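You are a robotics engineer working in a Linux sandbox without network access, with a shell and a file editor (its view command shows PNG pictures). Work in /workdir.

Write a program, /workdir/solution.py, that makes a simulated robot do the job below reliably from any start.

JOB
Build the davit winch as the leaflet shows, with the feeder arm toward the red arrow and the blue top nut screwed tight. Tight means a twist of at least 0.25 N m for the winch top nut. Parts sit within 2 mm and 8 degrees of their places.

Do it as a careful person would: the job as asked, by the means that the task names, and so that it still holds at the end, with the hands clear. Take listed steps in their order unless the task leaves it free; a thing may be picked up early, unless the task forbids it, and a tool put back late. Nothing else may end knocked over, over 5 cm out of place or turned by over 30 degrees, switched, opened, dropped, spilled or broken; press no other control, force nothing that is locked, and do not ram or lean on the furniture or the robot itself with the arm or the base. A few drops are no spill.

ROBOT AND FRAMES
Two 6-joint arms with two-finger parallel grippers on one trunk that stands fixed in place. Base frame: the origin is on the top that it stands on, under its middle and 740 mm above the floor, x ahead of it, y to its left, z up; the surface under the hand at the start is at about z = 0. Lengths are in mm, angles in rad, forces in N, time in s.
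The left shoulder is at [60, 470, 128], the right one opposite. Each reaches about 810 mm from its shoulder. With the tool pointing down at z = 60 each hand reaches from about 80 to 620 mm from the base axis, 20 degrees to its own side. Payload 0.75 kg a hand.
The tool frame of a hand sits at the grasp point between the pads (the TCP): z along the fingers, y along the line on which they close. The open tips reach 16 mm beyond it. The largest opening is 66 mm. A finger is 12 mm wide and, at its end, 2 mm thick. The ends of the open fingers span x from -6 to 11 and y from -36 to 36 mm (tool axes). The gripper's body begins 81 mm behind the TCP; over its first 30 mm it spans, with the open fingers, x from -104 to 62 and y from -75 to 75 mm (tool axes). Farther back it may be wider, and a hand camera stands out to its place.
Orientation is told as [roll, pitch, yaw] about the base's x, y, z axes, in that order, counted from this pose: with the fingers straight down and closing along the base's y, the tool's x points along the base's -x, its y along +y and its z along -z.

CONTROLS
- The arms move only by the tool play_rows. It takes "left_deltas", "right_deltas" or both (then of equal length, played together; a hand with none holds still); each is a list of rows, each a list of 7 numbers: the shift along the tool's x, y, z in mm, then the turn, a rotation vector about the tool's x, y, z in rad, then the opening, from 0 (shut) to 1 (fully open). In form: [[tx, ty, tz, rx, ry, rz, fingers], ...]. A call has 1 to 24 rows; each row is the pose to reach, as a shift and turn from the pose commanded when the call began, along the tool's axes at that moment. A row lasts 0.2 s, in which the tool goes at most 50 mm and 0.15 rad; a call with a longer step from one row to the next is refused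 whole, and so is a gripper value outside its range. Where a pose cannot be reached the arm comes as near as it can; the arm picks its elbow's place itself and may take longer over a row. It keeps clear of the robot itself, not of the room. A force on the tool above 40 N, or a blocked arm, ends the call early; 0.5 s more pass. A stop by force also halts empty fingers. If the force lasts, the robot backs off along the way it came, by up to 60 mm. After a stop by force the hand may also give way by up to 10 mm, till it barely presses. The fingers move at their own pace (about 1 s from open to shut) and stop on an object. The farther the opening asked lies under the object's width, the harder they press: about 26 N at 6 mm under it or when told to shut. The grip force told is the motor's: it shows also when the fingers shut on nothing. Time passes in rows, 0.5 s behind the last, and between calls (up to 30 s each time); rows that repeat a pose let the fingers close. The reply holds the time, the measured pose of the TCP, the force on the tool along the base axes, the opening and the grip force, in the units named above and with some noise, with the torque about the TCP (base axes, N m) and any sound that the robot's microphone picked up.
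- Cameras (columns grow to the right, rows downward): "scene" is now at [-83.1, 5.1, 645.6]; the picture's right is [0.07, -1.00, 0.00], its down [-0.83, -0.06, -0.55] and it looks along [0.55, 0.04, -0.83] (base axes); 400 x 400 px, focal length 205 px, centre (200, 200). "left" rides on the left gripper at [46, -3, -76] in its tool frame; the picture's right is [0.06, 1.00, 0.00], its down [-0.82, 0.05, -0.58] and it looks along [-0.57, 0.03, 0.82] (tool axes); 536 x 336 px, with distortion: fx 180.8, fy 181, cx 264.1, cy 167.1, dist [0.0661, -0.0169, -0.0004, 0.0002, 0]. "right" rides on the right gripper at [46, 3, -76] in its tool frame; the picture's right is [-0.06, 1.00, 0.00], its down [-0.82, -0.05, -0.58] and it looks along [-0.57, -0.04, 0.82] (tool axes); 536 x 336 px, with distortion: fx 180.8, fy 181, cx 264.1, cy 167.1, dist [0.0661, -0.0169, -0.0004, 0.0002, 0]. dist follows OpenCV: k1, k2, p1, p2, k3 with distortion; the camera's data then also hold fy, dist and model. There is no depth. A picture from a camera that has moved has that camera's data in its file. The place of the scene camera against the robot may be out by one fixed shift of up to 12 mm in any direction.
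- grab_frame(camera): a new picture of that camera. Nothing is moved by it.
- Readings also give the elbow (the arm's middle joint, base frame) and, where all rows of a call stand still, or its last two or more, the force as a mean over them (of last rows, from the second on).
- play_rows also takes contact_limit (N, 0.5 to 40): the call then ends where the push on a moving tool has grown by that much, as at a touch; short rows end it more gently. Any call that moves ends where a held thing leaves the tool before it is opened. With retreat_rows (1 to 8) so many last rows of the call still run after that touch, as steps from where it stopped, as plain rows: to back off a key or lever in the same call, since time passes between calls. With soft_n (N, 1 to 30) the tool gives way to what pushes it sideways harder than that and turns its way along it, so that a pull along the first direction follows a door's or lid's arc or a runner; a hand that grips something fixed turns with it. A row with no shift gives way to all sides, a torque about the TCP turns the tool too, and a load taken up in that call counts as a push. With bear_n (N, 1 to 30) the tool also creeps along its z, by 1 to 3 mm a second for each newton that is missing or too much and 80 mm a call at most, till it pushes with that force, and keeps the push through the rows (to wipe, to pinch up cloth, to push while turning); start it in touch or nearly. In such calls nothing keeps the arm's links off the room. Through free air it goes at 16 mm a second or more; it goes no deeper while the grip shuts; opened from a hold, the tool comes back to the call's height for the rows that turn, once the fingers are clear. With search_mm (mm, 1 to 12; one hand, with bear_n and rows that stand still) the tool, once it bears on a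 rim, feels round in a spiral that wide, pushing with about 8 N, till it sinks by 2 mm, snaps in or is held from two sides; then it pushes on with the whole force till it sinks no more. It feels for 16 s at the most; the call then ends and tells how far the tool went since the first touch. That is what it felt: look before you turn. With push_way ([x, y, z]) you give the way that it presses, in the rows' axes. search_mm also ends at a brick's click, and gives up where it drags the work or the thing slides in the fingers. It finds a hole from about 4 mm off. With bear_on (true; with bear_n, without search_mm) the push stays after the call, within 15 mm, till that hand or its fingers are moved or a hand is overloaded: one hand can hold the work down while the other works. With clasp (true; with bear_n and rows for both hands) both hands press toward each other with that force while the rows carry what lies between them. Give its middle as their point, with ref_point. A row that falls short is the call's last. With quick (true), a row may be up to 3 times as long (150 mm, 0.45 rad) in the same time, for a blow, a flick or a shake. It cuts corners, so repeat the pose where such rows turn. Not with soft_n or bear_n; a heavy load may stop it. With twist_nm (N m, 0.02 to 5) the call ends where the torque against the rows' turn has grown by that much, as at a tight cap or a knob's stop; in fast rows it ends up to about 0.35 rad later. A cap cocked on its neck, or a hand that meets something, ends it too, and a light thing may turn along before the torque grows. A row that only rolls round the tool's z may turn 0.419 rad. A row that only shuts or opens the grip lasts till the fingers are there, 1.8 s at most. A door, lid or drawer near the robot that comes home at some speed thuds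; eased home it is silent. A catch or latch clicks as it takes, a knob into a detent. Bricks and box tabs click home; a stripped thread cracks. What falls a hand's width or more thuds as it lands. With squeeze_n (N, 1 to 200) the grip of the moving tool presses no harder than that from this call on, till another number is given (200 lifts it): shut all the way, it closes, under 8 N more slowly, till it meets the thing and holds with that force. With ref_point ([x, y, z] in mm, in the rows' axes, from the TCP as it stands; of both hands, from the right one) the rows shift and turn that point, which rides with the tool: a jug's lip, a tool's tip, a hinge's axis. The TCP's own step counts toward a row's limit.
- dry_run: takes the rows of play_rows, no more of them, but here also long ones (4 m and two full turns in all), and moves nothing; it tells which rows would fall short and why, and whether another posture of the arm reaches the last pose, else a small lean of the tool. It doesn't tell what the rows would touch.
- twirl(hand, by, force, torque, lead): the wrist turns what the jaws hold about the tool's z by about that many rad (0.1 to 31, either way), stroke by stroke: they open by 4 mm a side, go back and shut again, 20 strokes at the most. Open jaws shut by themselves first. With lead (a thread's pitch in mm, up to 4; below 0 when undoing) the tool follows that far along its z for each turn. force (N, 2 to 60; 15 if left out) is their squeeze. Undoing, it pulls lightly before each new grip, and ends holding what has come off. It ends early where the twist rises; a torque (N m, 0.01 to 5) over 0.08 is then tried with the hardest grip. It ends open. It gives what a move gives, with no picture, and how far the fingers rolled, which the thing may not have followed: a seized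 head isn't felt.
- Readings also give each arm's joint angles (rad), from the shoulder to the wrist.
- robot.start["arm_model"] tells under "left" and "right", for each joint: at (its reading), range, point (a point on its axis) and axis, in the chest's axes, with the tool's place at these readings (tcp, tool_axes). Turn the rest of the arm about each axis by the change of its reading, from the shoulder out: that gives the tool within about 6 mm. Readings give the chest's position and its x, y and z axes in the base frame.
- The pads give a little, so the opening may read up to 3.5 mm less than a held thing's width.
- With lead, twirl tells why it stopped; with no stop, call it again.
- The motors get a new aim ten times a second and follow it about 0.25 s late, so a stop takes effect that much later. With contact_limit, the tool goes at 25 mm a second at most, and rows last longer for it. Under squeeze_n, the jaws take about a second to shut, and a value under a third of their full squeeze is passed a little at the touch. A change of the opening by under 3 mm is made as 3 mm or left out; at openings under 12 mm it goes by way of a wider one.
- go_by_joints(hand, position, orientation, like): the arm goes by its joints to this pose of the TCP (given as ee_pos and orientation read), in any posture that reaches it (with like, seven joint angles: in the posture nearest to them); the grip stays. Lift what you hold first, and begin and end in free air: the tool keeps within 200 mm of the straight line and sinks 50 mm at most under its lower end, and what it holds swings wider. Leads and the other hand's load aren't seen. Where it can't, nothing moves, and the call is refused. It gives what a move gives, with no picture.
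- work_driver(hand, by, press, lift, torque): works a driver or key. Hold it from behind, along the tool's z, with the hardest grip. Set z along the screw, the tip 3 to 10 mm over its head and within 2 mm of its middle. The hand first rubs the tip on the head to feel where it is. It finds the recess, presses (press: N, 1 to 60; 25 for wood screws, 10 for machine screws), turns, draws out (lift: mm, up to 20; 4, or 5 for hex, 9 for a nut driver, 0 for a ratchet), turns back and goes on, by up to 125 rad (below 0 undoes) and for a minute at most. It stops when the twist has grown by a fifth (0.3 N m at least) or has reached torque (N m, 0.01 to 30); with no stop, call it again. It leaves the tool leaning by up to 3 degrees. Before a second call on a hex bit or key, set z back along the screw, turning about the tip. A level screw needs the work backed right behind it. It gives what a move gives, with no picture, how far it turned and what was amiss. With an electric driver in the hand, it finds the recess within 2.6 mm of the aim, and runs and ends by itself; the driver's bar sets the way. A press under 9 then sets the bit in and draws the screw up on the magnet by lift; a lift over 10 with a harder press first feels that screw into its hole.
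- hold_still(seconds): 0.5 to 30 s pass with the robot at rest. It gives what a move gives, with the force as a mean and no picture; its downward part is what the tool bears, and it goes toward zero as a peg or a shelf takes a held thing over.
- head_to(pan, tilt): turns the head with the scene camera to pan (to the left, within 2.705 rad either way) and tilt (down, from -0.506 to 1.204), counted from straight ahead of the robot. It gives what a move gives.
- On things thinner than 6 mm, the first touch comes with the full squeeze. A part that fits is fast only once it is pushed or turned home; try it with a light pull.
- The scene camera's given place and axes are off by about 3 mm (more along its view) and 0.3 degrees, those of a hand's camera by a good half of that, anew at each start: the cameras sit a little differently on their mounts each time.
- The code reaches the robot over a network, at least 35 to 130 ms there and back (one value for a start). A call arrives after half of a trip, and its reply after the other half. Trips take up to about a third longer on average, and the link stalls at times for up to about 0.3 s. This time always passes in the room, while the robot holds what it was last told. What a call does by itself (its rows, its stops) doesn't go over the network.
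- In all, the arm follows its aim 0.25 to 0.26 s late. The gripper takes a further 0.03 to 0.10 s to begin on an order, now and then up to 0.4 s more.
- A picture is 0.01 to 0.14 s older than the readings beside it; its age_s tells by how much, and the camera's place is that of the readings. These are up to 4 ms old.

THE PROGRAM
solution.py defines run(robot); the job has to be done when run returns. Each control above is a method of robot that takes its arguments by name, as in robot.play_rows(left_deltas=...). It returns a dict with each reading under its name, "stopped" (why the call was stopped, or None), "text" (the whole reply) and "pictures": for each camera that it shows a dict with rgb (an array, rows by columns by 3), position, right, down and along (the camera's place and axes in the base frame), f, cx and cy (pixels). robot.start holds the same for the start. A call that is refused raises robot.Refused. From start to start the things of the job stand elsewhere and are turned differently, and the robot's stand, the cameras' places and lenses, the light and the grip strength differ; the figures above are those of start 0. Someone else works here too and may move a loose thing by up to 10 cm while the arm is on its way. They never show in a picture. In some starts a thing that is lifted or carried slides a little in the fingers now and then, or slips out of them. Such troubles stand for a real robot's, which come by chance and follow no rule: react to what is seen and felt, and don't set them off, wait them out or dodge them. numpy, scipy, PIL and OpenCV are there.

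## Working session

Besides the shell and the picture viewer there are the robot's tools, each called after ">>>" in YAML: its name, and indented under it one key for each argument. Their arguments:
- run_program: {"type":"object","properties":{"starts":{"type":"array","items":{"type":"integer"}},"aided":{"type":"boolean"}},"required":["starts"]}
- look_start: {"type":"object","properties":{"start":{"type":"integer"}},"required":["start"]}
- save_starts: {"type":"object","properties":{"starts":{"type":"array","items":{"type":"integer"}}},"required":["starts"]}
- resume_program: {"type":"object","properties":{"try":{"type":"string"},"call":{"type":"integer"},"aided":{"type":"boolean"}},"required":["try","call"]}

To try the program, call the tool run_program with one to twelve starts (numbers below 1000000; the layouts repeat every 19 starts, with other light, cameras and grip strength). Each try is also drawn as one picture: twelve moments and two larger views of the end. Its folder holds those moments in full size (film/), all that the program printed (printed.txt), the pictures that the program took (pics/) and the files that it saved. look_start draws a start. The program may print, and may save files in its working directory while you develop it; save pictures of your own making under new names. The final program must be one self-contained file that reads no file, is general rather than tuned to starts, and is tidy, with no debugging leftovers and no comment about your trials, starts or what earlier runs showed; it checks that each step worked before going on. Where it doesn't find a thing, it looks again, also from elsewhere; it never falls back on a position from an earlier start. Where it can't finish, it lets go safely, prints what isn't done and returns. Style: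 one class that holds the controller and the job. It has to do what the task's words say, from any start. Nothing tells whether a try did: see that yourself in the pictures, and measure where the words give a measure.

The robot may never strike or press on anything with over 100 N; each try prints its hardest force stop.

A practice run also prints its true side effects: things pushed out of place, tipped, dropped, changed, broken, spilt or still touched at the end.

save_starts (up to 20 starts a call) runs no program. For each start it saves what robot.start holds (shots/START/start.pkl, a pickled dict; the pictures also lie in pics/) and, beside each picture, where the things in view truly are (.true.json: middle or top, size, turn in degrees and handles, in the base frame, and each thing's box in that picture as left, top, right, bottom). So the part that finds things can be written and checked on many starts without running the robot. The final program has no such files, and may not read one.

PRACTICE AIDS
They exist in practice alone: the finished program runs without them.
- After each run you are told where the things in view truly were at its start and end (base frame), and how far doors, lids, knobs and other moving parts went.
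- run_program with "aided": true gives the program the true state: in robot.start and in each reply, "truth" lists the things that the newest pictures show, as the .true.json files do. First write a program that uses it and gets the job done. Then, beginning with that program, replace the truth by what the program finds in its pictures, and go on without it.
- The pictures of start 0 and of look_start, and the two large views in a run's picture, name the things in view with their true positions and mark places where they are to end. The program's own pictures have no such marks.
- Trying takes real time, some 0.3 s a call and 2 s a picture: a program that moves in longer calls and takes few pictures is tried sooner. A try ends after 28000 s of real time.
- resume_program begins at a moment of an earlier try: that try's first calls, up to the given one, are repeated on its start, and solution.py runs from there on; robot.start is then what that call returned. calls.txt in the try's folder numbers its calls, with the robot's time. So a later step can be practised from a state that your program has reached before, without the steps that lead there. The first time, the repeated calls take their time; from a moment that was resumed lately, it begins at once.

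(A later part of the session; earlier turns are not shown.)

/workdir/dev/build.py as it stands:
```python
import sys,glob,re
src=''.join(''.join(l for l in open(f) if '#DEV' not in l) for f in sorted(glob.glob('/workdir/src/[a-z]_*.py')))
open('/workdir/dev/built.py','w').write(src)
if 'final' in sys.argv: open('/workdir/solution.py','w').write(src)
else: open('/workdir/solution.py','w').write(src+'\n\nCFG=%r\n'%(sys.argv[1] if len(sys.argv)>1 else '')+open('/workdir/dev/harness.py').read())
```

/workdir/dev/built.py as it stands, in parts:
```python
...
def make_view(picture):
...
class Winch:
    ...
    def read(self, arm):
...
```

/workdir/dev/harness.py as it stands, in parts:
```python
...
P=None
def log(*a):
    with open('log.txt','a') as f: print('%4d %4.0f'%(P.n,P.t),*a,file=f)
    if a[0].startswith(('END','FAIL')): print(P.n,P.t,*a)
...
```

```bash
cd /workdir; ls runs/014_start4 runs/014_start4/st; tail -45 runs/014_start4/log.txt | cut -c1-330; tail -30 runs/014_start4/calls.txt | cut -c1-200; cat dev/lg.sh dev/sum.sh dev/off.py dev/p1.py
```

```text
runs/014_start4:
calls.txt
film
film.png
lags.pkl
log.txt
ov
pics
printed.txt
solution.py
st
vw

runs/014_start4/st:
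15.pkl
16.pkl
17.pkl
18.pkl
 159  316    lower 6.5 -> 8.1 [-0.1  2.5] [ 0.7 -0.   0.1] F [ 2. -2.  7.]
 161  316    watch ['0.95/55', '0.95/55'] dgrip [0. 0. 0.] [0. 0. 0.] off [-0.9  1.1 -0.9] [0.7 0.6 0.4] | ped none 0.00
 162  318    gap 54 -> 53.8 0.0
 163  320    straight z 52.9 miss [2.9 1.  1.5] [-0.1 -1.  -0.1] F [-0.1, -0.7, -6.4]
 164  320 PUT top nut ('1.00', array([-0.6,  0.6,  0. ])) ped none 0.00
 164  320 PLAN top nut left cost 2.8 tilt 0.0 yaw -79.5 -49.5 to [362.  68. 159.] 0.5s
 165  325    travel left [ 93. -93.  78.] miss [ 8.3 -1.9  8. ]
 166  325    part 1.00/73 odd 0.7 at [ 92.9 -92.9] -105.1 moved [ 0.  -0.2] arm [ 0.  -0.   0.3] | ped none 0.00
 167  327    straight z 46.5 miss [ 5.  -0.1  5.9] [-0.6 -0.3  0.6] F [0.8, 9.9, 5.7]
 167  327    nudge z 35.0 miss [ 5.1 -0.2  5.9] [-0.6 -0.3  0.6]
 168  327    part 1.00/73 odd 0.6 at [ 92.9 -92.8] -105.1 moved [0.1 0.1] arm [-0.1 -0.   0.3] | ped none 0.00
 169  329    nudge z 20.0 miss [ 2.9 -0.8  6.9] [-1.   0.   0.3]
 170  329    part 0.99/72 odd 0.6 at [ 93.  -92.8] -105.2 moved [ 0. -0.] arm [-0.1 -0.1  0.3] | ped none 0.00
 171  331    nudge z 16.0 miss [ 1.1 -2.2  7.2] [-1.4  0.4 -0.3]
 172  331    part 1.00/73 odd 0.8 at [ 93.  -92.9] -105.2 moved [ 0. -0.] arm [-0.1  0.1  0. ] | ped none 0.00
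 173  333    CALL play_rows {} | stopped: stopped in row 4 (left hand): the force on the tool passed its limit at 40 N (the readings are from after the stop); the commanded pose is now the measured one | the left upper arm leant on something, up to 38 N
 173  333    nudge z 21.0 miss [-0.9 -2.8 12.8] [-1.3  0.4  0.2]
 174  333    part 1.00/73 odd 0.4 at [ 93.  -92.9] -105.1 moved [-0. -0.] arm [0.1 0.  0. ] | ped none 0.00
 175  335    nudge z 16.0 miss [ 1.7 -1.2  2.6] [-1.7 -0.2  0. ]
 176  335    part 0.97/71 odd 0.6 at [ 93.  -92.9] -105.1 moved [ 0.  -0.1] arm [-0.   0.1  0. ] | ped none 0.00
 177  336    nudge z 15.7 miss [ 2.5 -0.1  1.4] [-1.5 -0.4  0.2]
 178  336    part 1.00/73 odd 1.1 at [ 93.  -92.9] -105.1 moved [-0.  0.] arm [ 0.1 -0.2  0.2] | ped none 0.00
 179  338    nudge z 15.7 miss [-1.   0.2  0.6] [-1.6  0.6 -0. ]
 180  338    part 1.00/73 odd 0.7 at [ 93.  -92.9] -105.1 moved [0. 0.] arm [-0.2  0.  -0. ] | ped none 0.00
 181  340    gap 0 -> 38.6 32.6
 182  342    straight z 40.4 miss [-0.6  0.7 -0.1] [-0.1 -0.  -0. ] F [-0.3, 3.0, -4.5]
 183  342    watch ['0.83/49', '0.88/51'] dgrip [-1.2  0.  -1.2] [-0.  -0.2 -0.8] off [ 0.7 -2.3 13.7] [ 0.  -0.1  1. ] | ped none 0.00
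 184  346    travel left [361.  69. 215.] miss [-2.8  1.4 -3.7]
 185  346    watch ['0.86/51', '0.85/50'] dgrip [0. 0. 0.] [0. 0. 0.] off [-2.4 -3.5 34.9] [-1.4  0.2 -0.1] | ped 0.87/162 odd 0.8 d [-0.   0.2 -0.2]
 186  348    lower 182.5 -> 180.0 [ 0.4 -0.2] [-0.8 -0.2 -0.2] F [  8. -10.   4.]
 187  348    watch ['0.83/49', '0.85/50'] dgrip [0. 0. 0.] [0. 0. 0.] off [ 0.4 -1.  21.2] [-0.9 -0.2 -0.3] | ped 0.88/165 odd 0.4 d [-0.   0.1  0. ]
 188  349    lower 178.0 -> 176.8 [0.7 0. ] [-0.8 -0.3  0.1] F [  7. -11.   4.]
 189  349    watch ['0.83/49', '0.83/49'] dgrip [0. 0. 0.] [0. 0. 0.] off [ 0.7 -0.8 18.3] [-0.9 -0.2  0. ] | ped 0.90/166 odd 0.7 d [-0.1 -0.  -0.2]
 190  351    lower 174.5 -> 173.3 [0.6 0.2] [-0.8 -0.1 -0.3] F [ 7. -8.  4.]
 191  351    watch ['0.83/49', '0.83/49'] dgrip [0. 0. 0.] [0. 0. 0.] off [ 0.5 -0.5 14.5] [-0.9 -0.1 -0.3] | ped 0.90/166 odd 0.8 d [0.2 0.  0. ]
 192  353    lower 167.5 -> 168.4 [1.2 1.3] [-0.7 -0.3 -0.1] F [ 6. -9.  4.]
 193  353    watch ['0.81/48', '0.81/48'] dgrip [0. 0. 0.] [0. 0. 0.] off [1.  0.4 9.7] [-0.8 -0.3 -0.1] | ped 0.89/162 odd 0.8 d [0.  0.1 0.3]
 194  355    lower 156.5 -> 158.1 [0.1 1.3] [-0.8 -0.1  0.3] F [ 7. -9.  6.]
 196  356    watch ['0.77/40', '0.79/41'] dgrip [0. 0. 0.] [0. 0. 0.] off [ 0.1  0.7 -1.1] [-1.  -0.   0.3] | ped 0.91/170 odd 0.9 d [-0.2  0.1 -0.1]
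 197  390    CALL twirl {'hand': 'left', 'by': 25, 'force': 15, 'torque': 0.4, 'lead': 2} | stopped: the force on the tool changed by as much as was asked; the commanded pose is now the measured one | stopped: the force on the tool changed by as much as was asked; the commanded pose is now the measured one
 199  392    gap 46 -> 46.0 0.1
 200  394    straight z 243.0 miss [ 1.8 -1.1 -5.7] [0.2 0.  0.3] F [-2.8, 4.9, -1.3]
 201  394 PUT top nut ('0.84', array([-0.5,  0.7,  0. ])) ped 0.94/142 odd 1.4 d [-0.1 -0.6  0.2]
 201  394 SNAP 18
 201  394 END wall 1514
172 331.1 s grab_frame
173 332.8 s play_rows
174 333.0 s grab_frame
175 334.7 s play_rows
176 334.9 s grab_frame
177 336.2 s play_rows
178 336.4 s grab_frame
179 338.0 s play_rows
180 338.2 s grab_frame
181 340.2 s play_rows
182 341.8 s play_rows
183 342.1 s grab_frame
184 345.8 s play_rows
185 346.0 s grab_frame
186 347.6 s play_rows
187 347.8 s grab_frame
188 349.3 s play_rows
189 349.5 s grab_frame
190 351.1 s play_rows
191 351.4 s grab_frame
192 352.9 s play_rows
193 353.2 s grab_frame
194 354.9 s play_rows
195 355.7 s play_rows
196 355.9 s grab_frame
197 390.1 s twirl
198 390.4 s grab_frame
199 392.2 s play_rows
200 393.8 s play_rows
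201 394.1 s grab_frame
#!/bin/bash
# lg.sh run from to
awk -v a=${2:-0} -v b=${3:-99999} '$1+0>=a && $1+0<=b || $1+0==0' /workdir/runs/$1/log.txt | sed 's/  */ /g; s/\[ /[/g; s/ \]/]/g; s/\. /  /g; s/\.\]/]/g; s/  */ /g; s/-0\([] ]\)/0\1/g; s/; the commanded pose is now the measured one//; s/CALL play_rows//; s/.push_way.: [^]]*\],*//; s/stopped: stopped in row//' | cut -c1-${W:-190}
#!/bin/bash
W=${W:-150} /workdir/dev/lg.sh $1 ${2:-0} ${3:-9999} | grep -v ' part [01]\|found\|watch\|nudge\|travel\|straight\| gap \|SNAP\| ped [0n].*odd.*\]$\|ped none 0.00$' 
import sys,glob,pickle,time; sys.path[:0]=['/workdir/dev','/workdir/src']
from built import *
import vis0
np.set_printoptions(precision=2,suppress=True,linewidth=200)
IDX=[0,1,3,4,5,6]
def toolpose(rep,h): return pose(Rotation.from_euler('xyz',rep[h+'_orientation']).as_matrix()@POINTING_DOWN,rep[h+'_ee_pos'])
def mkarm(S,h):
    a=arm_dimensions(S['arm_model'][h],np.array([0,0,128.])); a.name=h
    a.given=inverse(toolpose(S,h))@camera_pose(S['pictures'][h])
    r=fit_outline(make_view(S['pictures'][h]),lambda eye:finger_outline(66),inverse(a.given),spread_of([1.3,1.3,2],.002),(12,7,4,2,2),frame=np.eye(4))
    a.mount=inverse(r.pose); a.errors=np.zeros(23); a.doubt=np.diag(ERROR_SPREAD**2); a.q=None
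    return a
def mkview(a,p):
    v=make_view(p); v.read=v.camera@inverse(a.given); v.joints=joints_for(a,v.read)
    if v.joints is None: v.joints=np.array(p['rep'][a.name+'_joint angles'])[IDX]*([-1,1,1,-1,1,-1] if a.name=='left' else 1)
    mask_fingers(v,a.mount,p['rep'][a.name+'_finger_gap']); aim(a,v); return v
def aim(a,v): v.camera=true_pose(a,v.joints,v.read)[0]@a.mount
PED=upright([357.3,74.3,0],math.pi/4)
def overlay(v,items,sc=2):
    im=None
    for M,out in items:
        e=out(inverse(M)[:3,3]); P=apply(M,e[:,:3]); uv=project(v,P); ok=(P[:,2]>15)&in_sight(v,uv)
        im=vis0.draw({'rgb':v.rgb},uv[ok],sc,img=im)
    return im
def loadv(run,n):
    d,name,v=pickle.load(open(f'/workdir/runs/{run}/vw/{int(n):04d}.pkl','rb')); w=Winch.__new__(Winch); w.__dict__.update(d)
    for p in w.loose+w.fitted: p.form=SHAPES[p.kind]
    a=[a for a in w.arms if a.name==name][0]; v=Record(**v); v.soft=cv2.GaussianBlur(v.rgb.astype(np.float32),(0,0),.6); v.blind=np.zeros(v.rgb.shape[:2],np.uint8); mask_fingers(v,a.mount,a.gap)
    return w,a,v
def zoom(v,items,c=(264,122),h=40,S=400,blind=True):
    sc=S/(2*h); im=cv2.warpAffine(v.rgb,np.array([[sc,0,(h-c[0])*sc],[0,sc,(h-c[1])*sc]]),(S,S),flags=cv2.INTER_CUBIC); im=(255*(im/255.)**.65).astype(np.uint8)
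    for i,(M,out) in enumerate(items):
        e=out(inverse(M)[:3,3]); Q=apply(M,e[:,:3]); uv=project(v,Q); ok=(Q[:,2]>15)&(in_sight(v,uv) if blind else True)
        for u in uv[ok]: cv2.circle(im,tuple(np.round((u-c+h)*sc*4).astype(int).tolist()),5,[(0,255,255),(255,0,255),(255,255,0)][i%3],-1,cv2.LINE_AA,2)
    return np.ascontiguousarray(im[::-1,::-1])
def sheet(ims,cols=4,f='/tmp/m1.png'):
    ims=ims+[0*ims[0]]*(-len(ims)%cols); vis0.save(f,np.vstack([np.hstack(ims[i:i+cols]) for i in range(0,len(ims),cols)]))
from off import *
from built import *
from t4 import TRUE
class R: pass
def mk(n):
    r=R(); r.start=pickle.load(open(f'/workdir/shots/{n}/start.pkl','rb')); w=Winch(r)
    v=make_view(r.start['pictures']['scene']); M,m=spot_pedestal(v,(350,0),300,np.radians([45])); w.mat=spot_mat(v,M); L,_=spot_leaflet(v,w.mat); w.leaflet=shifted(L,PED[:3,3]-M[:3,3]); w.pedestal=PED; w.floor=MAT
    for k,x,y in TRUE:
        k='jaw' if 'jaw' in k else k; f=SHAPES[k]; w.loose.append(Record(kind=k,form=f,holder=f.holder,shade=0,place=upright([x,y,f.rests],math.pi/4)))
    return w
if __name__=='__main__':
  for n in map(int,sys.argv[1:]):
    w=mk(n); print(n,w.leaflet[:2,3])
    for st in STEPS:
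        t=time.time(); part=[p for p in w.loose if p.kind==st.kind][0]; f=part.form; room=w.room(part); goal=PED@st.seat
        A=hold_costs(room,w.arms,f,part.place,20,12); B=hold_costs(room,w.arms,f,goal,st.gates[0]-st.seat[2,3],5); l=best_leg(f,w.arms,A,B)
        print('%-11s'%st.kind,'%.1f'%l.cost,l.arm.name[0],np.degrees([l.tilt,wrap(l.hold.yaw+math.pi/4),wrap(l.hold.yaw+l.turn+yaw_of(goal))]).round(),'from',*A.min(2).round(1),'to',*B.min(2).round(1),'%.1f'%(time.time()-t))
        w.loose.remove(part) if 0 else w.loose.pop([p is part for p in w.loose].index(True)); part.place=goal; w.fitted.append(part)
```

View /workdir/start0/pics/000_scene.png

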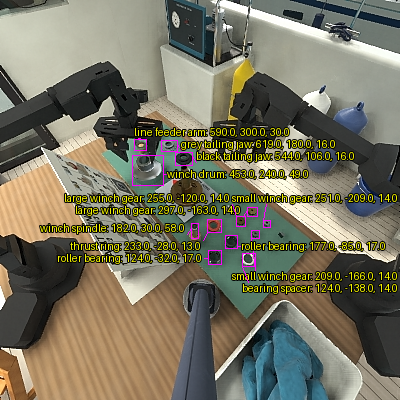

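```bash
cd /workdir; cat > dev/x3.py <<'E'
arm=w.arms[0]
def tr(rep):
    return [(t.get('name'),{k:v for k,v in t.items() if k not in('name','box')}) for t in rep.get('truth',[]) if 'nut' in str(t.get('name'))]
def show(tag):
    r=P.grab_frame(camera='left'); log(tag,'TRUTH',tr(r) or str(r.get('truth'))[:600])
    v=make_view(r['pictures']['left']); cv2.imwrite('x%04d.png'%P.n,cv2.resize(v.rgb,None,fx=2,fy=2)[::-1,::-1,::-1])
def short(rep): return ' | '.join(l for l in rep['text'].split('\n') if not l.startswith(('right_','chest','head','left_elbow')))
log('S',short(robot.start)); show('start')
for by in (2,4,6,6,6):
    rep=P.twirl(hand='left',by=by,force=15,torque=0.4,lead=2); log('TW',by,list(rep.keys()),short(rep)); show('after')
    if rep['stopped']: break
E
python3 dev/build.py "resume='014_start4/vw/0196.pkl',code='x3.py'"
```

```text
(no output)
```

>>> resume_program:
  try: "014_start4"
  call: 196
  aided: true

```text
start 4: the program ran to its end; ended at 356 s after 0 calls; force stops 1, the hardest at 40 N; side effects: wn nut is still touched; picture: runs/015_start4/film.png
truly, at the start (base frame, mm): gear axle middle [339.0, -120.0, 25.0], turned 45.0 degrees; large winch gear middle [297.0, -163.0, 14.0], turned 45.0 degrees; small winch gear middle [251.0, -209.0, 14.0], turned 45.0 degrees; gear axle middle [297.0, -78.0, 25.0], turned 45.0 degrees; large winch gear middle [255.0, -120.0, 14.0], turned 45.0 degrees; small winch gear middle [209.0, -166.0, 14.0], turned 45.0 degrees; thrust ring middle [233.0, -28.0, 13.0], turned 45.0 degrees; roller bearing middle [177.0, -85.0, 17.0], turned 45.0 degrees; bearing spacer middle [124.0, -138.0, 14.0], turned 45.0 degrees; roller bearing middle [124.0, -32.0, 17.0], turned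 45.0 degrees; winch drum middle [453.0, 240.0, 49.0], turned 45.0 degrees; black tailing jaw middle [544.0, 106.0, 16.0], turned 45.0 degrees; grey tailing jaw middle [619.0, 180.0, 16.0], turned 45.0 degrees; line feeder arm middle [590.0, 300.0, 30.0], turned 45.0 degrees; winch spindle middle [182.0, 30.0, 58.0], turned 45.0 degrees; winch top nut middle [679.0, 240.0, 16.0], turned 45.0 degrees
truly, at the end (base frame, mm): large winch gear middle [297.0, -163.0, 14.0], turned 45.0 degrees; small winch gear middle [251.0, -209.0, 14.0], turned 45.0 degrees; gear axle middle [297.0, -78.0, 25.0], turned 45.0 degrees; large winch gear middle [255.0, -120.0, 14.0], turned 45.0 degrees; small winch gear middle [209.0, -166.0, 14.0], turned 45.0 degrees; winch pawl middle [167.0, -208.0, 19.0], turned 45.0 degrees; thrust ring middle [233.0, -28.0, 13.0], turned 45.0 degrees; roller bearing middle [177.0, -85.0, 17.0], turned 45.0 degrees; bearing spacer middle [124.0, -138.0, 14.0], turned 45.0 degrees; roller bearing middle [124.0, -32.0, 17.0], turned 45.0 degrees; winch drum middle [453.0, 240.0, 49.0], turned 45.0 degrees; black tailing jaw middle [545.0, 106.0, 16.0], turned 45.0 degrees; grey tailing jaw middle [619.0, 180.0, 16.0], turned 45.0 degrees; line feeder arm middle [481.0, 81.0, 37.0], turned -152.0 degrees; winch spindle middle [357.0, 74.0, 125.0], turned 69.0 degrees; winch top nut middle [357.0, 74.0, 166.0], turned -43.0 degrees
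196 0 FAIL NameError("name 'robot' is not defined")
196 0 END wall 0
```

```bash
cd /workdir; d=$(ls -d runs/* | tail -1); echo $d; cat $d/log.txt | cut -c1-1500
```

```text
runs/015_start4
 196    0 TRACE Traceback (most recent call last):
  File "solution.py", line 1545, in run
    if 'code' in OPT: globals()['w']=w; exec(open('/workdir/dev/'+OPT['code']).read(),globals()); return
                                        ~~~~^^^^^^^^^^^^^^^^^^^^^^^^^^^^^^^^^^^^^^^^^^^^^^^^^^^^
  File "<string>", line 8, in <module>
NameError: name 'robot' is not defined

 196    0 FAIL NameError("name 'robot' is not defined")
 196    0 END wall 0
```

```bash
cd /workdir; sed -i 's/short(robot.start)/short(P.start)/' dev/x3.py
```

```text
(no output)
```

>>> resume_program:
  try: "014_start4"
  call: 196
  aided: true

```text
start 4: the program ran to its end; ended at 393 s after 5 calls; force stops 0; side effects: wn nut is still touched; picture: runs/016_start4/film.png
truly, at the start (base frame, mm): gear axle middle [339.0, -120.0, 25.0], turned 45.0 degrees; large winch gear middle [297.0, -163.0, 14.0], turned 45.0 degrees; small winch gear middle [251.0, -209.0, 14.0], turned 45.0 degrees; gear axle middle [297.0, -78.0, 25.0], turned 45.0 degrees; large winch gear middle [255.0, -120.0, 14.0], turned 45.0 degrees; small winch gear middle [209.0, -166.0, 14.0], turned 45.0 degrees; thrust ring middle [233.0, -28.0, 13.0], turned 45.0 degrees; roller bearing middle [177.0, -85.0, 17.0], turned 45.0 degrees; bearing spacer middle [124.0, -138.0, 14.0], turned 45.0 degrees; roller bearing middle [124.0, -32.0, 17.0], turned 45.0 degrees; winch drum middle [453.0, 240.0, 49.0], turned 45.0 degrees; black tailing jaw middle [544.0, 106.0, 16.0], turned 45.0 degrees;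 grey tailing jaw middle [619.0, 180.0, 16.0], turned 45.0 degrees; line feeder arm middle [590.0, 300.0, 30.0], turned 45.0 degrees; winch spindle middle [182.0, 30.0, 58.0], turned 45.0 degrees; winch top nut middle [679.0, 240.0, 16.0], turned 45.0 degrees
truly, at the end (base frame, mm): large winch gear middle [297.0, -163.0, 14.0], turned 45.0 degrees; small winch gear middle [251.0, -209.0, 14.0], turned 45.0 degrees; gear axle middle [297.0, -78.0, 25.0], turned 45.0 degrees; large winch gear middle [255.0, -120.0, 14.0], turned 45.0 degrees; small winch gear middle [209.0, -166.0, 14.0], turned 45.0 degrees; thrust ring middle [233.0, -28.0, 13.0], turned 45.0 degrees; roller bearing middle [177.0, -85.0, 17.0], turned 45.0 degrees; bearing spacer middle [124.0, -138.0, 14.0], turned 45.0 degrees; roller bearing middle [124.0, -32.0, 17.0], turned 45.0 degrees; winch drum middle [453.0, 240.0, 49.0], turned 45.0 degrees; black tailing jaw middle [545.0, 106.0, 16.0], turned 45.0 degrees; grey tailing jaw middle [619.0, 180.0, 16.0], turned 45.0 degrees; line feeder arm middle [481.0, 81.0, 37.0], turned -152.0 degrees; winch spindle middle [357.0, 74.0, 125.0], turned 69.0 degrees; winch top nut middle [357.0, 74.0, 165.0], turned 168.0 degrees; winch pedestal middle [357.0, 74.0, 85.0], turned 45.0 degrees
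201 392.4 END wall 206
```

```bash
cd /workdir; d=$(ls -d runs/* | tail -1); echo $d; cat $d/log.txt | grep -v CALL | cut -c1-900
```

```text
runs/016_start4
 196    0 S taken
 197    0 start TRUTH [('winch top nut', {'centre': [357.0, 74.0, 166.0], 'size': [40.0, 40.0, 14.0], 'yaw': -43.0, 'tilt': 0, 'foot_top_z': [159.0, 173.0]})]
 198  364 TW 2 ['stopped', 'text', 't', 'left_ee_pos', 'left_orientation', 'left_force', 'left_mean force', 'left_ft_torque', 'left_finger_gap', 'left_grasp_force', 'left_joint angles', 'left_elbow', 'right_ee_pos', 'right_orientation', 'right_force', 'right_mean force', 'right_ft_torque', 'right_finger_gap', 'right_grasp_force', 'right_joint angles', 'right_elbow', 'chest position', 'chest axes', 'head pan, tilt', 'hardest press of base, trunk or arm so far', 'stops so far', 'fingers rolled', 'strokes', 'truth', 'pictures'] t: 363.7 | left_ee_pos: [357.6, 67.6, 174.4] | left_orientation: [0.065, -0.01, -2.852] | left_force: [0.8, -2.0, 3.3] | left_mean force: [0.97, -0.93, 3.24] | left_ft_torque: [0.28, 0.09, -0.01] | left_finger_gap: 59.3 | left_grasp_force: 0.0 | left_joint angles: [0.922, 0.471, 0.0, 1.084, 0.031, 1.531, -1.932] | hardest press of base, trunk or arm so far: 38 N | st
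 199  364 after TRUTH [('winch top nut', {'centre': [357.0, 74.0, 165.0], 'size': [40.0, 40.0, 14.0], 'yaw': -153.0, 'tilt': 0, 'foot_top_z': [158.0, 172.0]})]
 200  392 TW 4 ['stopped', 'text', 't', 'left_ee_pos', 'left_orientation', 'left_force', 'left_ft_torque', 'left_finger_gap', 'left_grasp_force', 'left_joint angles', 'left_elbow', 'right_ee_pos', 'right_orientation', 'right_force', 'right_ft_torque', 'right_finger_gap', 'right_grasp_force', 'right_joint angles', 'right_elbow', 'chest position', 'chest axes', 'head pan, tilt', 'hardest press of base, trunk or arm so far', 'stops so far', 'fingers rolled', 'strokes', 'truth', 'pictures'] t: 392.4 | left_ee_pos: [354.8, 68.1, 172.7] | left_orientation: [0.024, 0.042, 2.295] | left_force: [-2.9, 3.9, -0.5] | left_ft_torque: [-0.15, 0.17, 0.0] | left_finger_gap: 39.0 | left_grasp_force: 16.0 | left_joint angles: [0.93, 0.475, 0.0, 1.082, 0.021, 1.541, -3.06] | hardest press of base, trunk or arm so far: 38 N | stops so far: 1, the hardest at 40 N | fingers rolled: 0.75 | strokes: 4 | stopped
 201  392 after TRUTH [('winch top nut', {'centre': [357.0, 74.0, 165.0], 'size': [40.0, 40.0, 14.0], 'yaw': 168.0, 'tilt': 0, 'foot_top_z': [158.0, 172.0]})]
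 201  392 END wall 206
```

```bash
cd /workdir; d=runs/016_start4; grep CALL $d/log.txt; grep TW $d/log.txt | sed 's/.*hardest press/hardest/'; ls $d $d/film; python3 - <<'E'
import cv2,glob,numpy as np
fs=sorted(glob.glob('/workdir/runs/016_start4/x*.png')); print(fs)
cv2.imwrite('/tmp/m1.png',np.vstack([cv2.imread(f)[100:600,200:900] for f in fs]))
E
```

```text
 198  364    CALL twirl {'hand': 'left', 'by': 2, 'force': 15, 'torque': 0.4, 'lead': 2} | stopped: None | 
 200  392    CALL twirl {'hand': 'left', 'by': 4, 'force': 15, 'torque': 0.4, 'lead': 2} | stopped: the arm has no room for the strokes | stopped: the arm has no room for the strokes
hardest of base, trunk or arm so far: 38 N | stops so far: 1, the hardest at 40 N | fingers rolled: 2.007 | strokes: 2
hardest of base, trunk or arm so far: 38 N | stops so far: 1, the hardest at 40 N | fingers rolled: 0.75 | strokes: 4 | stopped: the arm has no room for the strokes
runs/016_start4:
calls.txt
film
film.png
log.txt
pics
printed.txt
solution.py
x0197.png
x0199.png
x0201.png

runs/016_start4/film:
00_356s.png
01_356s.png
02_356s.png
03_392s.png
04_392s.png
05_392s.png
06_392s.png
07_392s.png
08_392s.png
09_393s.png
10_393s.png
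11_393s.png
['/workdir/runs/016_start4/x0197.png', '/workdir/runs/016_start4/x0199.png', '/workdir/runs/016_start4/x0201.png']
```

View /tmp/m1.png

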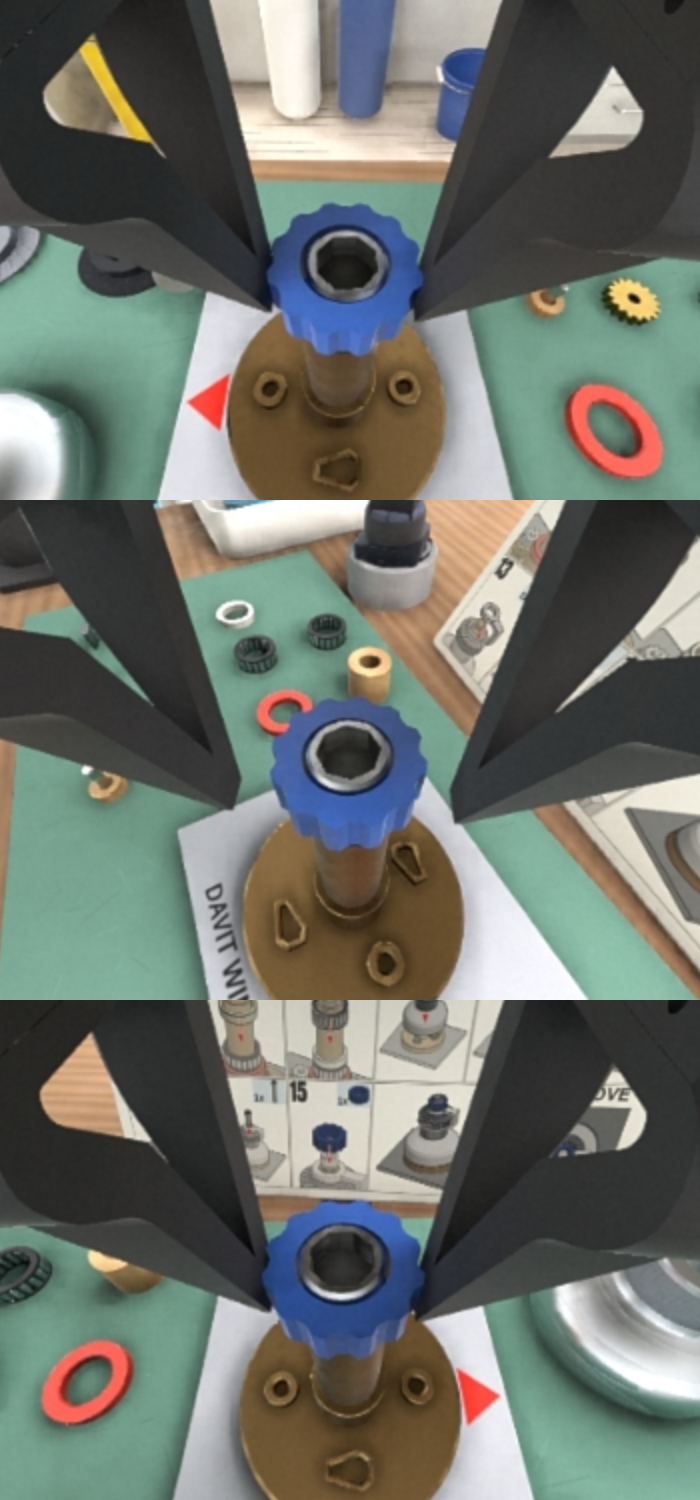

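```bash
cd /workdir; cat > dev/x3.py <<'E'
arm=w.arms[0]
def tr(rep):
    return [(t['centre'],t['yaw'],t['tilt']) for t in rep.get('truth',[]) if 'nut' in str(t.get('name'))]
def show(tag):
    r=P.grab_frame(camera='left'); log(tag,'TRUTH',tr(r))
def short(rep): return [rep.get('left_'+k) for k in('ee_pos','force','ft_torque','finger_gap','grasp_force')],rep['left_joint angles'][-1],rep['stopped']
def roll(by,down,step,g,**k):
    n=math.ceil(abs(by)/step)
    rep=P.play_rows(left_deltas=[[0,0,down*(i+1)/n,0,0,by*(i+1)/n,g] for i in range(n)],**k); log('ROLL',by,short(rep)); return rep
def gap(g):
    rep=P.play_rows(left_deltas=[[0,0,0,0,0,0,g]]*2); log('GAP',g,short(rep))
rep=roll(2.6,0.8,.3,0,twist_nm=.3); show('a')
for i in range(4):
    if rep['stopped']: break
    gap(50/66); roll(-5.2,0,.41,50/66); gap(0)
    rep=roll(5.2,1.6,.3,0,twist_nm=.3); show('a')
for t in (.15,.3):
    rep=roll(.6,0,.05,0,twist_nm=t); show('b')
gap(50/66); show('c')
E
```

```text
(no output)
```

>>> resume_program:
  try: "014_start4"
  call: 196
  aided: true

```text
start 4: the program ran to its end; ended at 402 s after 28 calls; force stops 0; side effects: none; picture: runs/017_start4/film.png
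truly, at the start (base frame, mm): gear axle middle [339.0, -120.0, 25.0], turned 45.0 degrees; large winch gear middle [297.0, -163.0, 14.0], turned 45.0 degrees; small winch gear middle [251.0, -209.0, 14.0], turned 45.0 degrees; gear axle middle [297.0, -78.0, 25.0], turned 45.0 degrees; large winch gear middle [255.0, -120.0, 14.0], turned 45.0 degrees; small winch gear middle [209.0, -166.0, 14.0], turned 45.0 degrees; thrust ring middle [233.0, -28.0, 13.0], turned 45.0 degrees; roller bearing middle [177.0, -85.0, 17.0], turned 45.0 degrees; bearing spacer middle [124.0, -138.0, 14.0], turned 45.0 degrees; roller bearing middle [124.0, -32.0, 17.0], turned 45.0 degrees; winch drum middle [453.0, 240.0, 49.0], turned 45.0 degrees; black tailing jaw middle [544.0, 106.0, 16.0], turned 45.0 degrees; grey tailing jaw middle [619.0, 180.0, 16.0], turned 45.0 degrees; line feeder arm middle [590.0, 300.0, 30.0], turned 45.0 degrees; winch spindle middle [182.0, 30.0, 58.0], turned 45.0 degrees; winch top nut middle [679.0, 240.0, 16.0], turned 45.0 degrees
truly, at the end (base frame, mm): large winch gear middle [297.0, -163.0, 14.0], turned 45.0 degrees; small winch gear middle [251.0, -209.0, 14.0], turned 45.0 degrees; large winch gear middle [255.0, -120.0, 14.0], turned 45.0 degrees; small winch gear middle [209.0, -166.0, 14.0], turned 45.0 degrees; thrust ring middle [233.0, -28.0, 13.0], turned 45.0 degrees; roller bearing middle [177.0, -85.0, 17.0], turned 45.0 degrees; bearing spacer middle [124.0, -138.0, 14.0], turned 45.0 degrees; roller bearing middle [124.0, -32.0, 17.0], turned 45.0 degrees; winch drum middle [453.0, 240.0, 49.0], turned 45.0 degrees; black tailing jaw middle [545.0, 106.0, 16.0], turned 45.0 degrees; grey tailing jaw middle [619.0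, 180.0, 16.0], turned 45.0 degrees; line feeder arm middle [481.0, 81.0, 37.0], turned -152.0 degrees; winch spindle middle [357.0, 74.0, 125.0], turned 69.0 degrees; winch top nut middle [357.0, 74.0, 160.0], turned -40.0 degrees; winch pedestal middle [357.0, 74.0, 85.0], turned 45.0 degrees; winch kit board middle [375.0, 57.0, 22.0], turned 45.0 degrees
224 401.6 END wall 248
```

```bash
cd /workdir; d=$(ls -d runs/* | tail -1); echo $d; cat $d/log.txt | cut -c1-300
```

```text
runs/017_start4
 197  358    CALL play_rows {'twist_nm': 0.3} | stopped: None | 
 197  358 ROLL 2.6 ([[357.0, 67.2, 175.1], [-4.8, 4.9, -2.7], [0.13, -0.2, 0.05], 37.8, 33.2], -2.515, None)
 198  358 a TRUTH []
 199  360 GAP 0.7575757575757576 ([[355.9, 67.6, 173.6], [1.7, -2.6, 2.7], [-0.02, -0.12, 0.0], 49.9, 0.0], -2.529, None)
 200  363 ROLL -5.2 ([[355.2, 68.7, 171.1], [-3.5, 3.9, -0.8], [-0.11, -0.06, 0.01], 49.9, 0.1], 2.663, None)
 201  364 GAP 0 ([[355.1, 68.6, 171.1], [-2.6, 4.1, 0.6], [-0.01, -0.21, 0.04], 37.8, 33.3], 2.667, None)
 202  368    CALL play_rows {'twist_nm': 0.3} | stopped: None | 
 202  368 ROLL 5.2 ([[354.6, 68.2, 169.4], [-1.0, 0.0, -0.2], [0.2, -0.16, 0.04], 37.8, 32.9], -2.517, None)
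 203  368 a TRUTH []
 204  370 GAP 0.7575757575757576 ([[354.5, 68.1, 169.5], [-4.2, 5.7, -2.1], [-0.13, -0.22, 0.08], 49.5, 0.1], -2.525, None)
 205  373 ROLL -5.2 ([[354.0, 67.7, 168.1], [2.7, -4.5, 2.2], [0.22, 0.12, -0.02], 49.5, 0.1], 2.662, None)
 206  374 GAP 0 ([[355.2, 68.1, 168.0], [2.1, -3.2, 0.2], [0.13, -0.1, -0.05], 37.8, 33.1], 2.667, None)
 207  378    CALL play_rows {'twist_nm': 0.3} | stopped: None | 
 207  378 ROLL 5.2 ([[354.9, 68.0, 167.2], [4.9, -6.6, 4.1], [0.52, 0.16, 0.07], 37.8, 32.9], -2.52, None)
 208  378 a TRUTH []
 209  380 GAP 0.7575757575757576 ([[354.7, 68.0, 167.2], [-1.0, 2.0, -0.8], [-0.01, -0.12, 0.04], 49.5, 0.1], -2.529, None)
 210  383 ROLL -5.2 ([[355.0, 67.8, 165.4], [1.2, -0.5, -0.6], [-0.1, -0.11, -0.02], 49.5, 0.0], 2.667, None)
 211  385 GAP 0 ([[355.2, 68.6, 165.5], [-2.4, 3.4, 0.6], [-0.16, -0.25, 0.01], 37.8, 32.7], 2.667, None)
 212  389    CALL play_rows {'twist_nm': 0.3} | stopped: None | 
 212  389 ROLL 5.2 ([[354.5, 68.0, 164.8], [-0.7, 1.2, 0.5], [0.09, -0.15, 0.05], 37.8, 33.4], -2.52, None)
 213  389 a TRUTH []
 214  391 GAP 0.7575757575757576 ([[354.8, 68.2, 164.7], [0.9, -0.2, 0.5], [0.12, 0.17, 0.04], 49.5, 0.2], -2.527, None)
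 215  394 ROLL -5.2 ([[354.3, 67.7, 162.9], [-1.0, 1.4, -1.6], [-0.07, -0.18, 0.03], 49.5, 0.0], 2.658, None)
 216  395 GAP 0 ([[355.0, 68.5, 162.7], [-8.2, 9.1, -4.4], [-0.29, -0.34, -0.05], 37.8, 32.5], 2.663, None)
 217  396    CALL play_rows {'twist_nm': 0.3} | stopped: stopped in row 5 (left hand): the torque grew by the amount asked; the commanded pose is now the measured one | 
 217  396 ROLL 5.2 ([[352.1, 63.9, 163.2], [-2.7, 2.8, -1.2], [0.19, 0.14, -0.26], 37.8, 31.8], 1.881, 'stopped in row 5 (left hand): the torque grew by the amount asked; the commanded pose is now the measured one')
 218  396 a TRUTH [([357.0, 74.0, 160.0], -39.0, 0)]
 219  398    CALL play_rows {'twist_nm': 0.15} | stopped: stopped in row 4 (left hand): the torque grew by the amount asked; the commanded pose is now the measured one | 
 219  398 ROLL 0.6 ([[351.1, 63.0, 163.4], [-3.8, 4.9, 0.6], [0.29, 0.18, -0.22], 37.1, 29.8], 1.861, 'stopped in row 4 (left hand): the torque grew by the amount asked; the commanded pose is now the measured one')
 220  398 b TRUTH [([357.0, 74.0, 160.0], -40.0, 0)]
 221  400    CALL play_rows {'twist_nm': 0.3} | stopped: stopped in row 5 (left hand): the torque grew by the amount asked; the commanded pose is now the measured one | 
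 221  400 ROLL 0.6 ([[348.0, 61.2, 163.1], [-5.2, 7.0, 0.0], [-0.15, -0.21, -0.01], 35.9, 32.8], 1.71, 'stopped in row 5 (left hand): the torque grew by the amount asked; the commanded pose is now the measured one')
 222  400 b TRUTH [([357.0, 74.0, 160.0], -40.0, 0)]
 223  402 GAP 0.7575757575757576 ([[348.4, 61.4, 163.1], [2.1, -2.4, 0.8], [0.12, 0.21, -0.02], 49.5, 0.0], 1.719, None)
 224  402 c TRUTH [([357.0, 74.0, 160.0], -40.0, 0)]
 224  402 END wall 248
```

```bash
cd /workdir; python3 - <<'E'
s=open('dev/x3.py').read()
s=s[:s.index("rep=roll(2.6")]+'''
rep=roll(2.6,0.8,.4,0,twist_nm=.3)
for i in range(3):
    gap(50/66); roll(-5.2,-1,.41,50/66); gap(0)
    rep=roll(5.2,1.6,.4,0,twist_nm=.3)
gap(50/66); roll(-2.6,0,.41,50/66); gap(0)
rep=roll(1.2,0.3,.05,0,twist_nm=.15); show('a')
for i in range(22):
    rep=P.play_rows(left_deltas=[[0,0,0,0,0,.015,0]]*3); log('INC',i,short(rep),rep['left_orientation'],[l for l in rep['text'].split('\\n') if 'sound' in l or 'heard' in l])
    if i%5==4: show('i')
gap(50/66); show('c')
'''
open('dev/x3.py','w').write(s)
E
```

```text
(no output)
```

>>> resume_program:
  try: "014_start4"
  call: 196
  aided: true

```text
start 4: the program ran to its end; ended at 423 s after 46 calls; force stops 0; side effects: none; picture: runs/018_start4/film.png
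truly, at the start (base frame, mm): gear axle middle [339.0, -120.0, 25.0], turned 45.0 degrees; large winch gear middle [297.0, -163.0, 14.0], turned 45.0 degrees; small winch gear middle [251.0, -209.0, 14.0], turned 45.0 degrees; gear axle middle [297.0, -78.0, 25.0], turned 45.0 degrees; large winch gear middle [255.0, -120.0, 14.0], turned 45.0 degrees; small winch gear middle [209.0, -166.0, 14.0], turned 45.0 degrees; thrust ring middle [233.0, -28.0, 13.0], turned 45.0 degrees; roller bearing middle [177.0, -85.0, 17.0], turned 45.0 degrees; bearing spacer middle [124.0, -138.0, 14.0], turned 45.0 degrees; roller bearing middle [124.0, -32.0, 17.0], turned 45.0 degrees; winch drum middle [453.0, 240.0, 49.0], turned 45.0 degrees; black tailing jaw middle [544.0, 106.0, 16.0], turned 45.0 degrees; grey tailing jaw middle [619.0, 180.0, 16.0], turned 45.0 degrees; line feeder arm middle [590.0, 300.0, 30.0], turned 45.0 degrees; winch spindle middle [182.0, 30.0, 58.0], turned 45.0 degrees; winch top nut middle [679.0, 240.0, 16.0], turned 45.0 degrees
truly, at the end (base frame, mm): gear axle middle [340.0, -120.0, 25.0], turned 45.0 degrees; large winch gear middle [297.0, -163.0, 14.0], turned 45.0 degrees; small winch gear middle [251.0, -209.0, 14.0], turned 45.0 degrees; winch pawl middle [209.0, -251.0, 19.0], turned 45.0 degrees; gear axle middle [297.0, -78.0, 25.0], turned 45.0 degrees; large winch gear middle [255.0, -120.0, 14.0], turned 45.0 degrees; small winch gear middle [209.0, -166.0, 14.0], turned 45.0 degrees; thrust ring middle [233.0, -28.0, 13.0], turned 45.0 degrees; roller bearing middle [177.0, -85.0, 17.0], turned 45.0 degrees; bearing spacer middle [124.0, -138.0, 14.0], turned 45.0 degrees; roller bearing middle [124.0, -32.0, 17.0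], turned 45.0 degrees; winch drum middle [453.0, 240.0, 49.0], turned 45.0 degrees; black tailing jaw middle [545.0, 106.0, 16.0], turned 45.0 degrees; grey tailing jaw middle [619.0, 180.0, 16.0], turned 45.0 degrees; line feeder arm middle [481.0, 81.0, 37.0], turned -152.0 degrees; winch spindle middle [357.0, 74.0, 125.0], turned 69.0 degrees
242 422.9 END wall 477
```

```bash
cd /workdir; d=$(ls -d runs/* | tail -1); echo $d; cat $d/log.txt | grep -v CALL | cut -c1-200
```

```text
runs/018_start4
 197  358 ROLL 2.6 ([[357.1, 67.1, 174.9], [-4.6, 5.0, -2.5], [0.16, -0.11, 0.05], 37.8, 33.2], -2.513, None)
 198  360 GAP 0.7575757575757576 ([[356.9, 67.2, 175.0], [-2.7, 4.2, -2.5], [-0.11, -0.21, 0.01], 49.9, 0.1], -2.517, None)
 199  363 ROLL -5.2 ([[355.1, 69.3, 171.7], [-2.6, 4.8, -1.8], [-0.11, -0.19, -0.05], 49.9, 0.1], 2.66, None)
 200  364 GAP 0 ([[354.9, 69.2, 172.0], [-7.1, 8.6, 0.3], [-0.17, -0.28, 0.04], 37.8, 33.0], 2.669, None)
 201  368 ROLL 5.2 ([[354.1, 68.2, 169.8], [2.3, -4.9, 6.4], [0.31, -0.12, 0.09], 37.8, 32.5], -2.517, None)
 202  369 GAP 0.7575757575757576 ([[353.8, 68.3, 170.7], [-2.0, 2.3, -0.7], [0.03, -0.07, 0.01], 49.5, 0.1], -2.525, None)
 203  372 ROLL -5.2 ([[353.6, 68.0, 168.6], [-1.5, 1.2, -2.3], [0.04, -0.04, -0.02], 49.5, 0.0], 2.66, None)
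 204  373 GAP 0 ([[355.0, 68.9, 168.5], [-7.4, 11.3, -4.7], [-0.31, -0.4, 0.01], 37.8, 32.1], 2.67, None)
 205  376 ROLL 5.2 ([[354.0, 68.4, 167.9], [-5.9, 3.7, 0.7], [0.0, -0.11, 0.1], 37.8, 31.3], -2.515, None)
 206  378 GAP 0.7575757575757576 ([[354.5, 67.6, 167.8], [2.9, -5.3, 1.4], [0.27, 0.07, -0.03], 49.5, 0.1], -2.525, None)
 207  381 ROLL -5.2 ([[353.9, 67.5, 167.0], [4.0, -5.7, 1.4], [0.19, 0.0, -0.01], 49.5, 0.1], 2.662, None)
 208  382 GAP 0 ([[355.1, 68.6, 167.0], [-0.2, 1.1, -0.6], [-0.15, 0.05, -0.04], 37.8, 32.9], 2.67, None)
 209  386 ROLL 5.2 ([[354.6, 68.3, 166.6], [-5.6, 5.6, -1.3], [0.03, -0.19, 0.08], 37.8, 32.2], -2.517, None)
 210  387 GAP 0.7575757575757576 ([[354.7, 67.7, 166.5], [4.3, -6.0, 2.3], [0.25, 0.14, 0.02], 49.5, 0.0], -2.527, None)
 211  389 ROLL -2.6 ([[354.0, 67.9, 167.0], [0.9, -1.7, 1.6], [0.27, 0.09, -0.02], 49.5, 0.0], 0.058, None)
 212  390 GAP 0 ([[354.7, 68.3, 166.8], [-2.0, 2.1, -0.2], [-0.17, 0.08, -0.05], 37.8, 33.1], 0.068, None)
 213  394 ROLL 1.2 ([[354.8, 68.5, 166.6], [-0.3, -0.9, 0.4], [0.06, 0.25, -0.09], 37.8, 32.3], -0.333, 'stopped in row 9 (left hand): the torque grew by the amount asked; the commanded pose is now th
 214  394 a TRUTH [([357.0, 74.0, 160.0], -25.0, 0)]
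 215  396 INC 0 ([[354.8, 68.5, 166.6], [0.1, 0.1, -0.4], [0.02, 0.22, 0.06], 37.8, 33.4], -0.333, None) [-0.016, -0.052, -1.256] []
 216  397 INC 1 ([[354.8, 68.5, 166.7], [-0.9, -0.1, -0.1], [0.02, 0.09, 0.2], 37.8, 32.7], -0.333, None) [-0.016, -0.051, -1.256] []
 217  398 INC 2 ([[354.9, 68.5, 166.6], [-1.5, 0.8, -0.8], [-0.02, 0.07, 0.21], 37.8, 32.6], -0.344, None) [-0.014, -0.052, -1.265] []
 218  399 INC 3 ([[354.9, 68.5, 166.6], [3.3, -4.2, 3.1], [0.22, 0.23, 0.23], 37.8, 32.4], -0.36, None) [-0.014, -0.052, -1.283] []
 219  400 INC 4 ([[354.9, 68.5, 166.6], [-1.1, 0.3, -0.7], [0.0, 0.07, 0.25], 37.8, 32.4], -0.372, None) [-0.012, -0.053, -1.295] []
 220  400 i TRUTH [([357.0, 74.0, 160.0], -27.0, 0)]
 221  402 INC 5 ([[354.9, 68.5, 166.6], [-1.4, 1.2, 0.3], [0.0, 0.05, 0.3], 37.8, 33.3], -0.387, None) [-0.013, -0.052, -1.311] []
 222  403 INC 6 ([[354.9, 68.5, 166.6], [2.4, -3.7, 2.0], [0.24, 0.25, 0.26], 37.8, 33.1], -0.4, None) [-0.01, -0.052, -1.323] []
 223  404 INC 7 ([[354.9, 68.5, 166.6], [2.2, -2.9, 1.7], [0.17, 0.24, 0.29], 37.8, 32.4], -0.41, None) [-0.011, -0.052, -1.334] []
 224  406 INC 8 ([[354.9, 68.5, 166.6], [2.2, -4.2, 1.7], [0.18, 0.21, 0.29], 37.8, 32.1], -0.424, None) [-0.011, -0.052, -1.347] []
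 225  407 INC 9 ([[354.9, 68.5, 166.6], [0.7, -1.4, 1.7], [0.17, 0.15, 0.31], 37.8, 32.9], -0.445, None) [-0.009, -0.053, -1.368] []
 226  407 i TRUTH [([357.0, 74.0, 160.0], -31.0, 0)]
 227  408 INC 10 ([[354.9, 68.5, 166.6], [4.1, -6.6, 4.2], [0.26, 0.32, 0.32], 37.8, 33.1], -0.452, None) [-0.009, -0.054, -1.375] []
 228  409 INC 11 ([[354.9, 68.5, 166.6], [1.3, -3.8, 1.7], [0.12, 0.2, 0.33], 37.8, 32.4], -0.468, None) [-0.007, -0.054, -1.391] []
 229  410 INC 12 ([[354.9, 68.5, 166.6], [-4.6, 6.1, 0.9], [-0.16, -0.06, 0.33], 37.8, 32.8], -0.482, None) [-0.007, -0.054, -1.405] []
 230  412 INC 13 ([[355.0, 68.5, 166.6], [-4.8, 4.9, 0.9], [-0.12, -0.04, 0.37], 37.8, 33.2], -0.496, None) [-0.005, -0.054, -1.417] []
 231  413 INC 14 ([[355.0, 68.5, 166.6], [-2.3, 1.9, -0.3], [-0.04, 0.0, 0.39], 37.8, 32.3], -0.508, None) [-0.005, -0.054, -1.431] []
 232  413 i TRUTH [([357.0, 74.0, 160.0], -35.0, 0)]
 233  414 INC 15 ([[355.0, 68.5, 166.6], [-1.1, 2.1, -0.2], [-0.01, 0.01, 0.34], 37.8, 32.6], -0.525, None) [-0.003, -0.054, -1.449] []
 234  416 INC 16 ([[355.0, 68.5, 166.6], [-3.0, 1.3, -0.5], [-0.04, -0.03, 0.37], 37.8, 32.9], -0.536, None) [-0.003, -0.054, -1.459] []
 235  417 INC 17 ([[355.0, 68.5, 166.6], [0.4, -1.7, 2.3], [0.15, 0.1, 0.4], 37.8, 32.8], -0.555, None) [-0.004, -0.054, -1.476] []
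 236  418 INC 18 ([[355.0, 68.6, 166.6], [-2.3, 1.6, 0.2], [0.0, -0.03, 0.39], 37.8, 32.9], -0.564, None) [-0.002, -0.054, -1.487] []
 237  419 INC 19 ([[355.0, 68.5, 166.6], [1.6, -2.9, 1.6], [0.2, 0.17, 0.4], 37.8, 32.9], -0.583, None) [-0.002, -0.054, -1.506] []
 238  419 i TRUTH [([357.0, 74.0, 160.0], -39.0, 0)]
 239  420 INC 20 ([[355.0, 68.6, 166.5], [2.1, -3.2, 1.6], [0.23, 0.22, 0.42], 37.8, 32.8], -0.592, None) [-0.002, -0.054, -1.515] []
 240  422 INC 21 ([[355.0, 68.6, 166.5], [0.7, -2.7, 0.6], [0.16, 0.21, 0.4], 37.8, 32.4], -0.609, None) [0.0, -0.054, -1.532] []
 241  423 GAP 0.7575757575757576 ([[355.0, 68.6, 166.5], [1.8, -2.3, 1.0], [0.07, 0.11, 0.02], 49.9, 0.0], -0.649, None)
 242  423 c TRUTH []
 242  423 END wall 477
```

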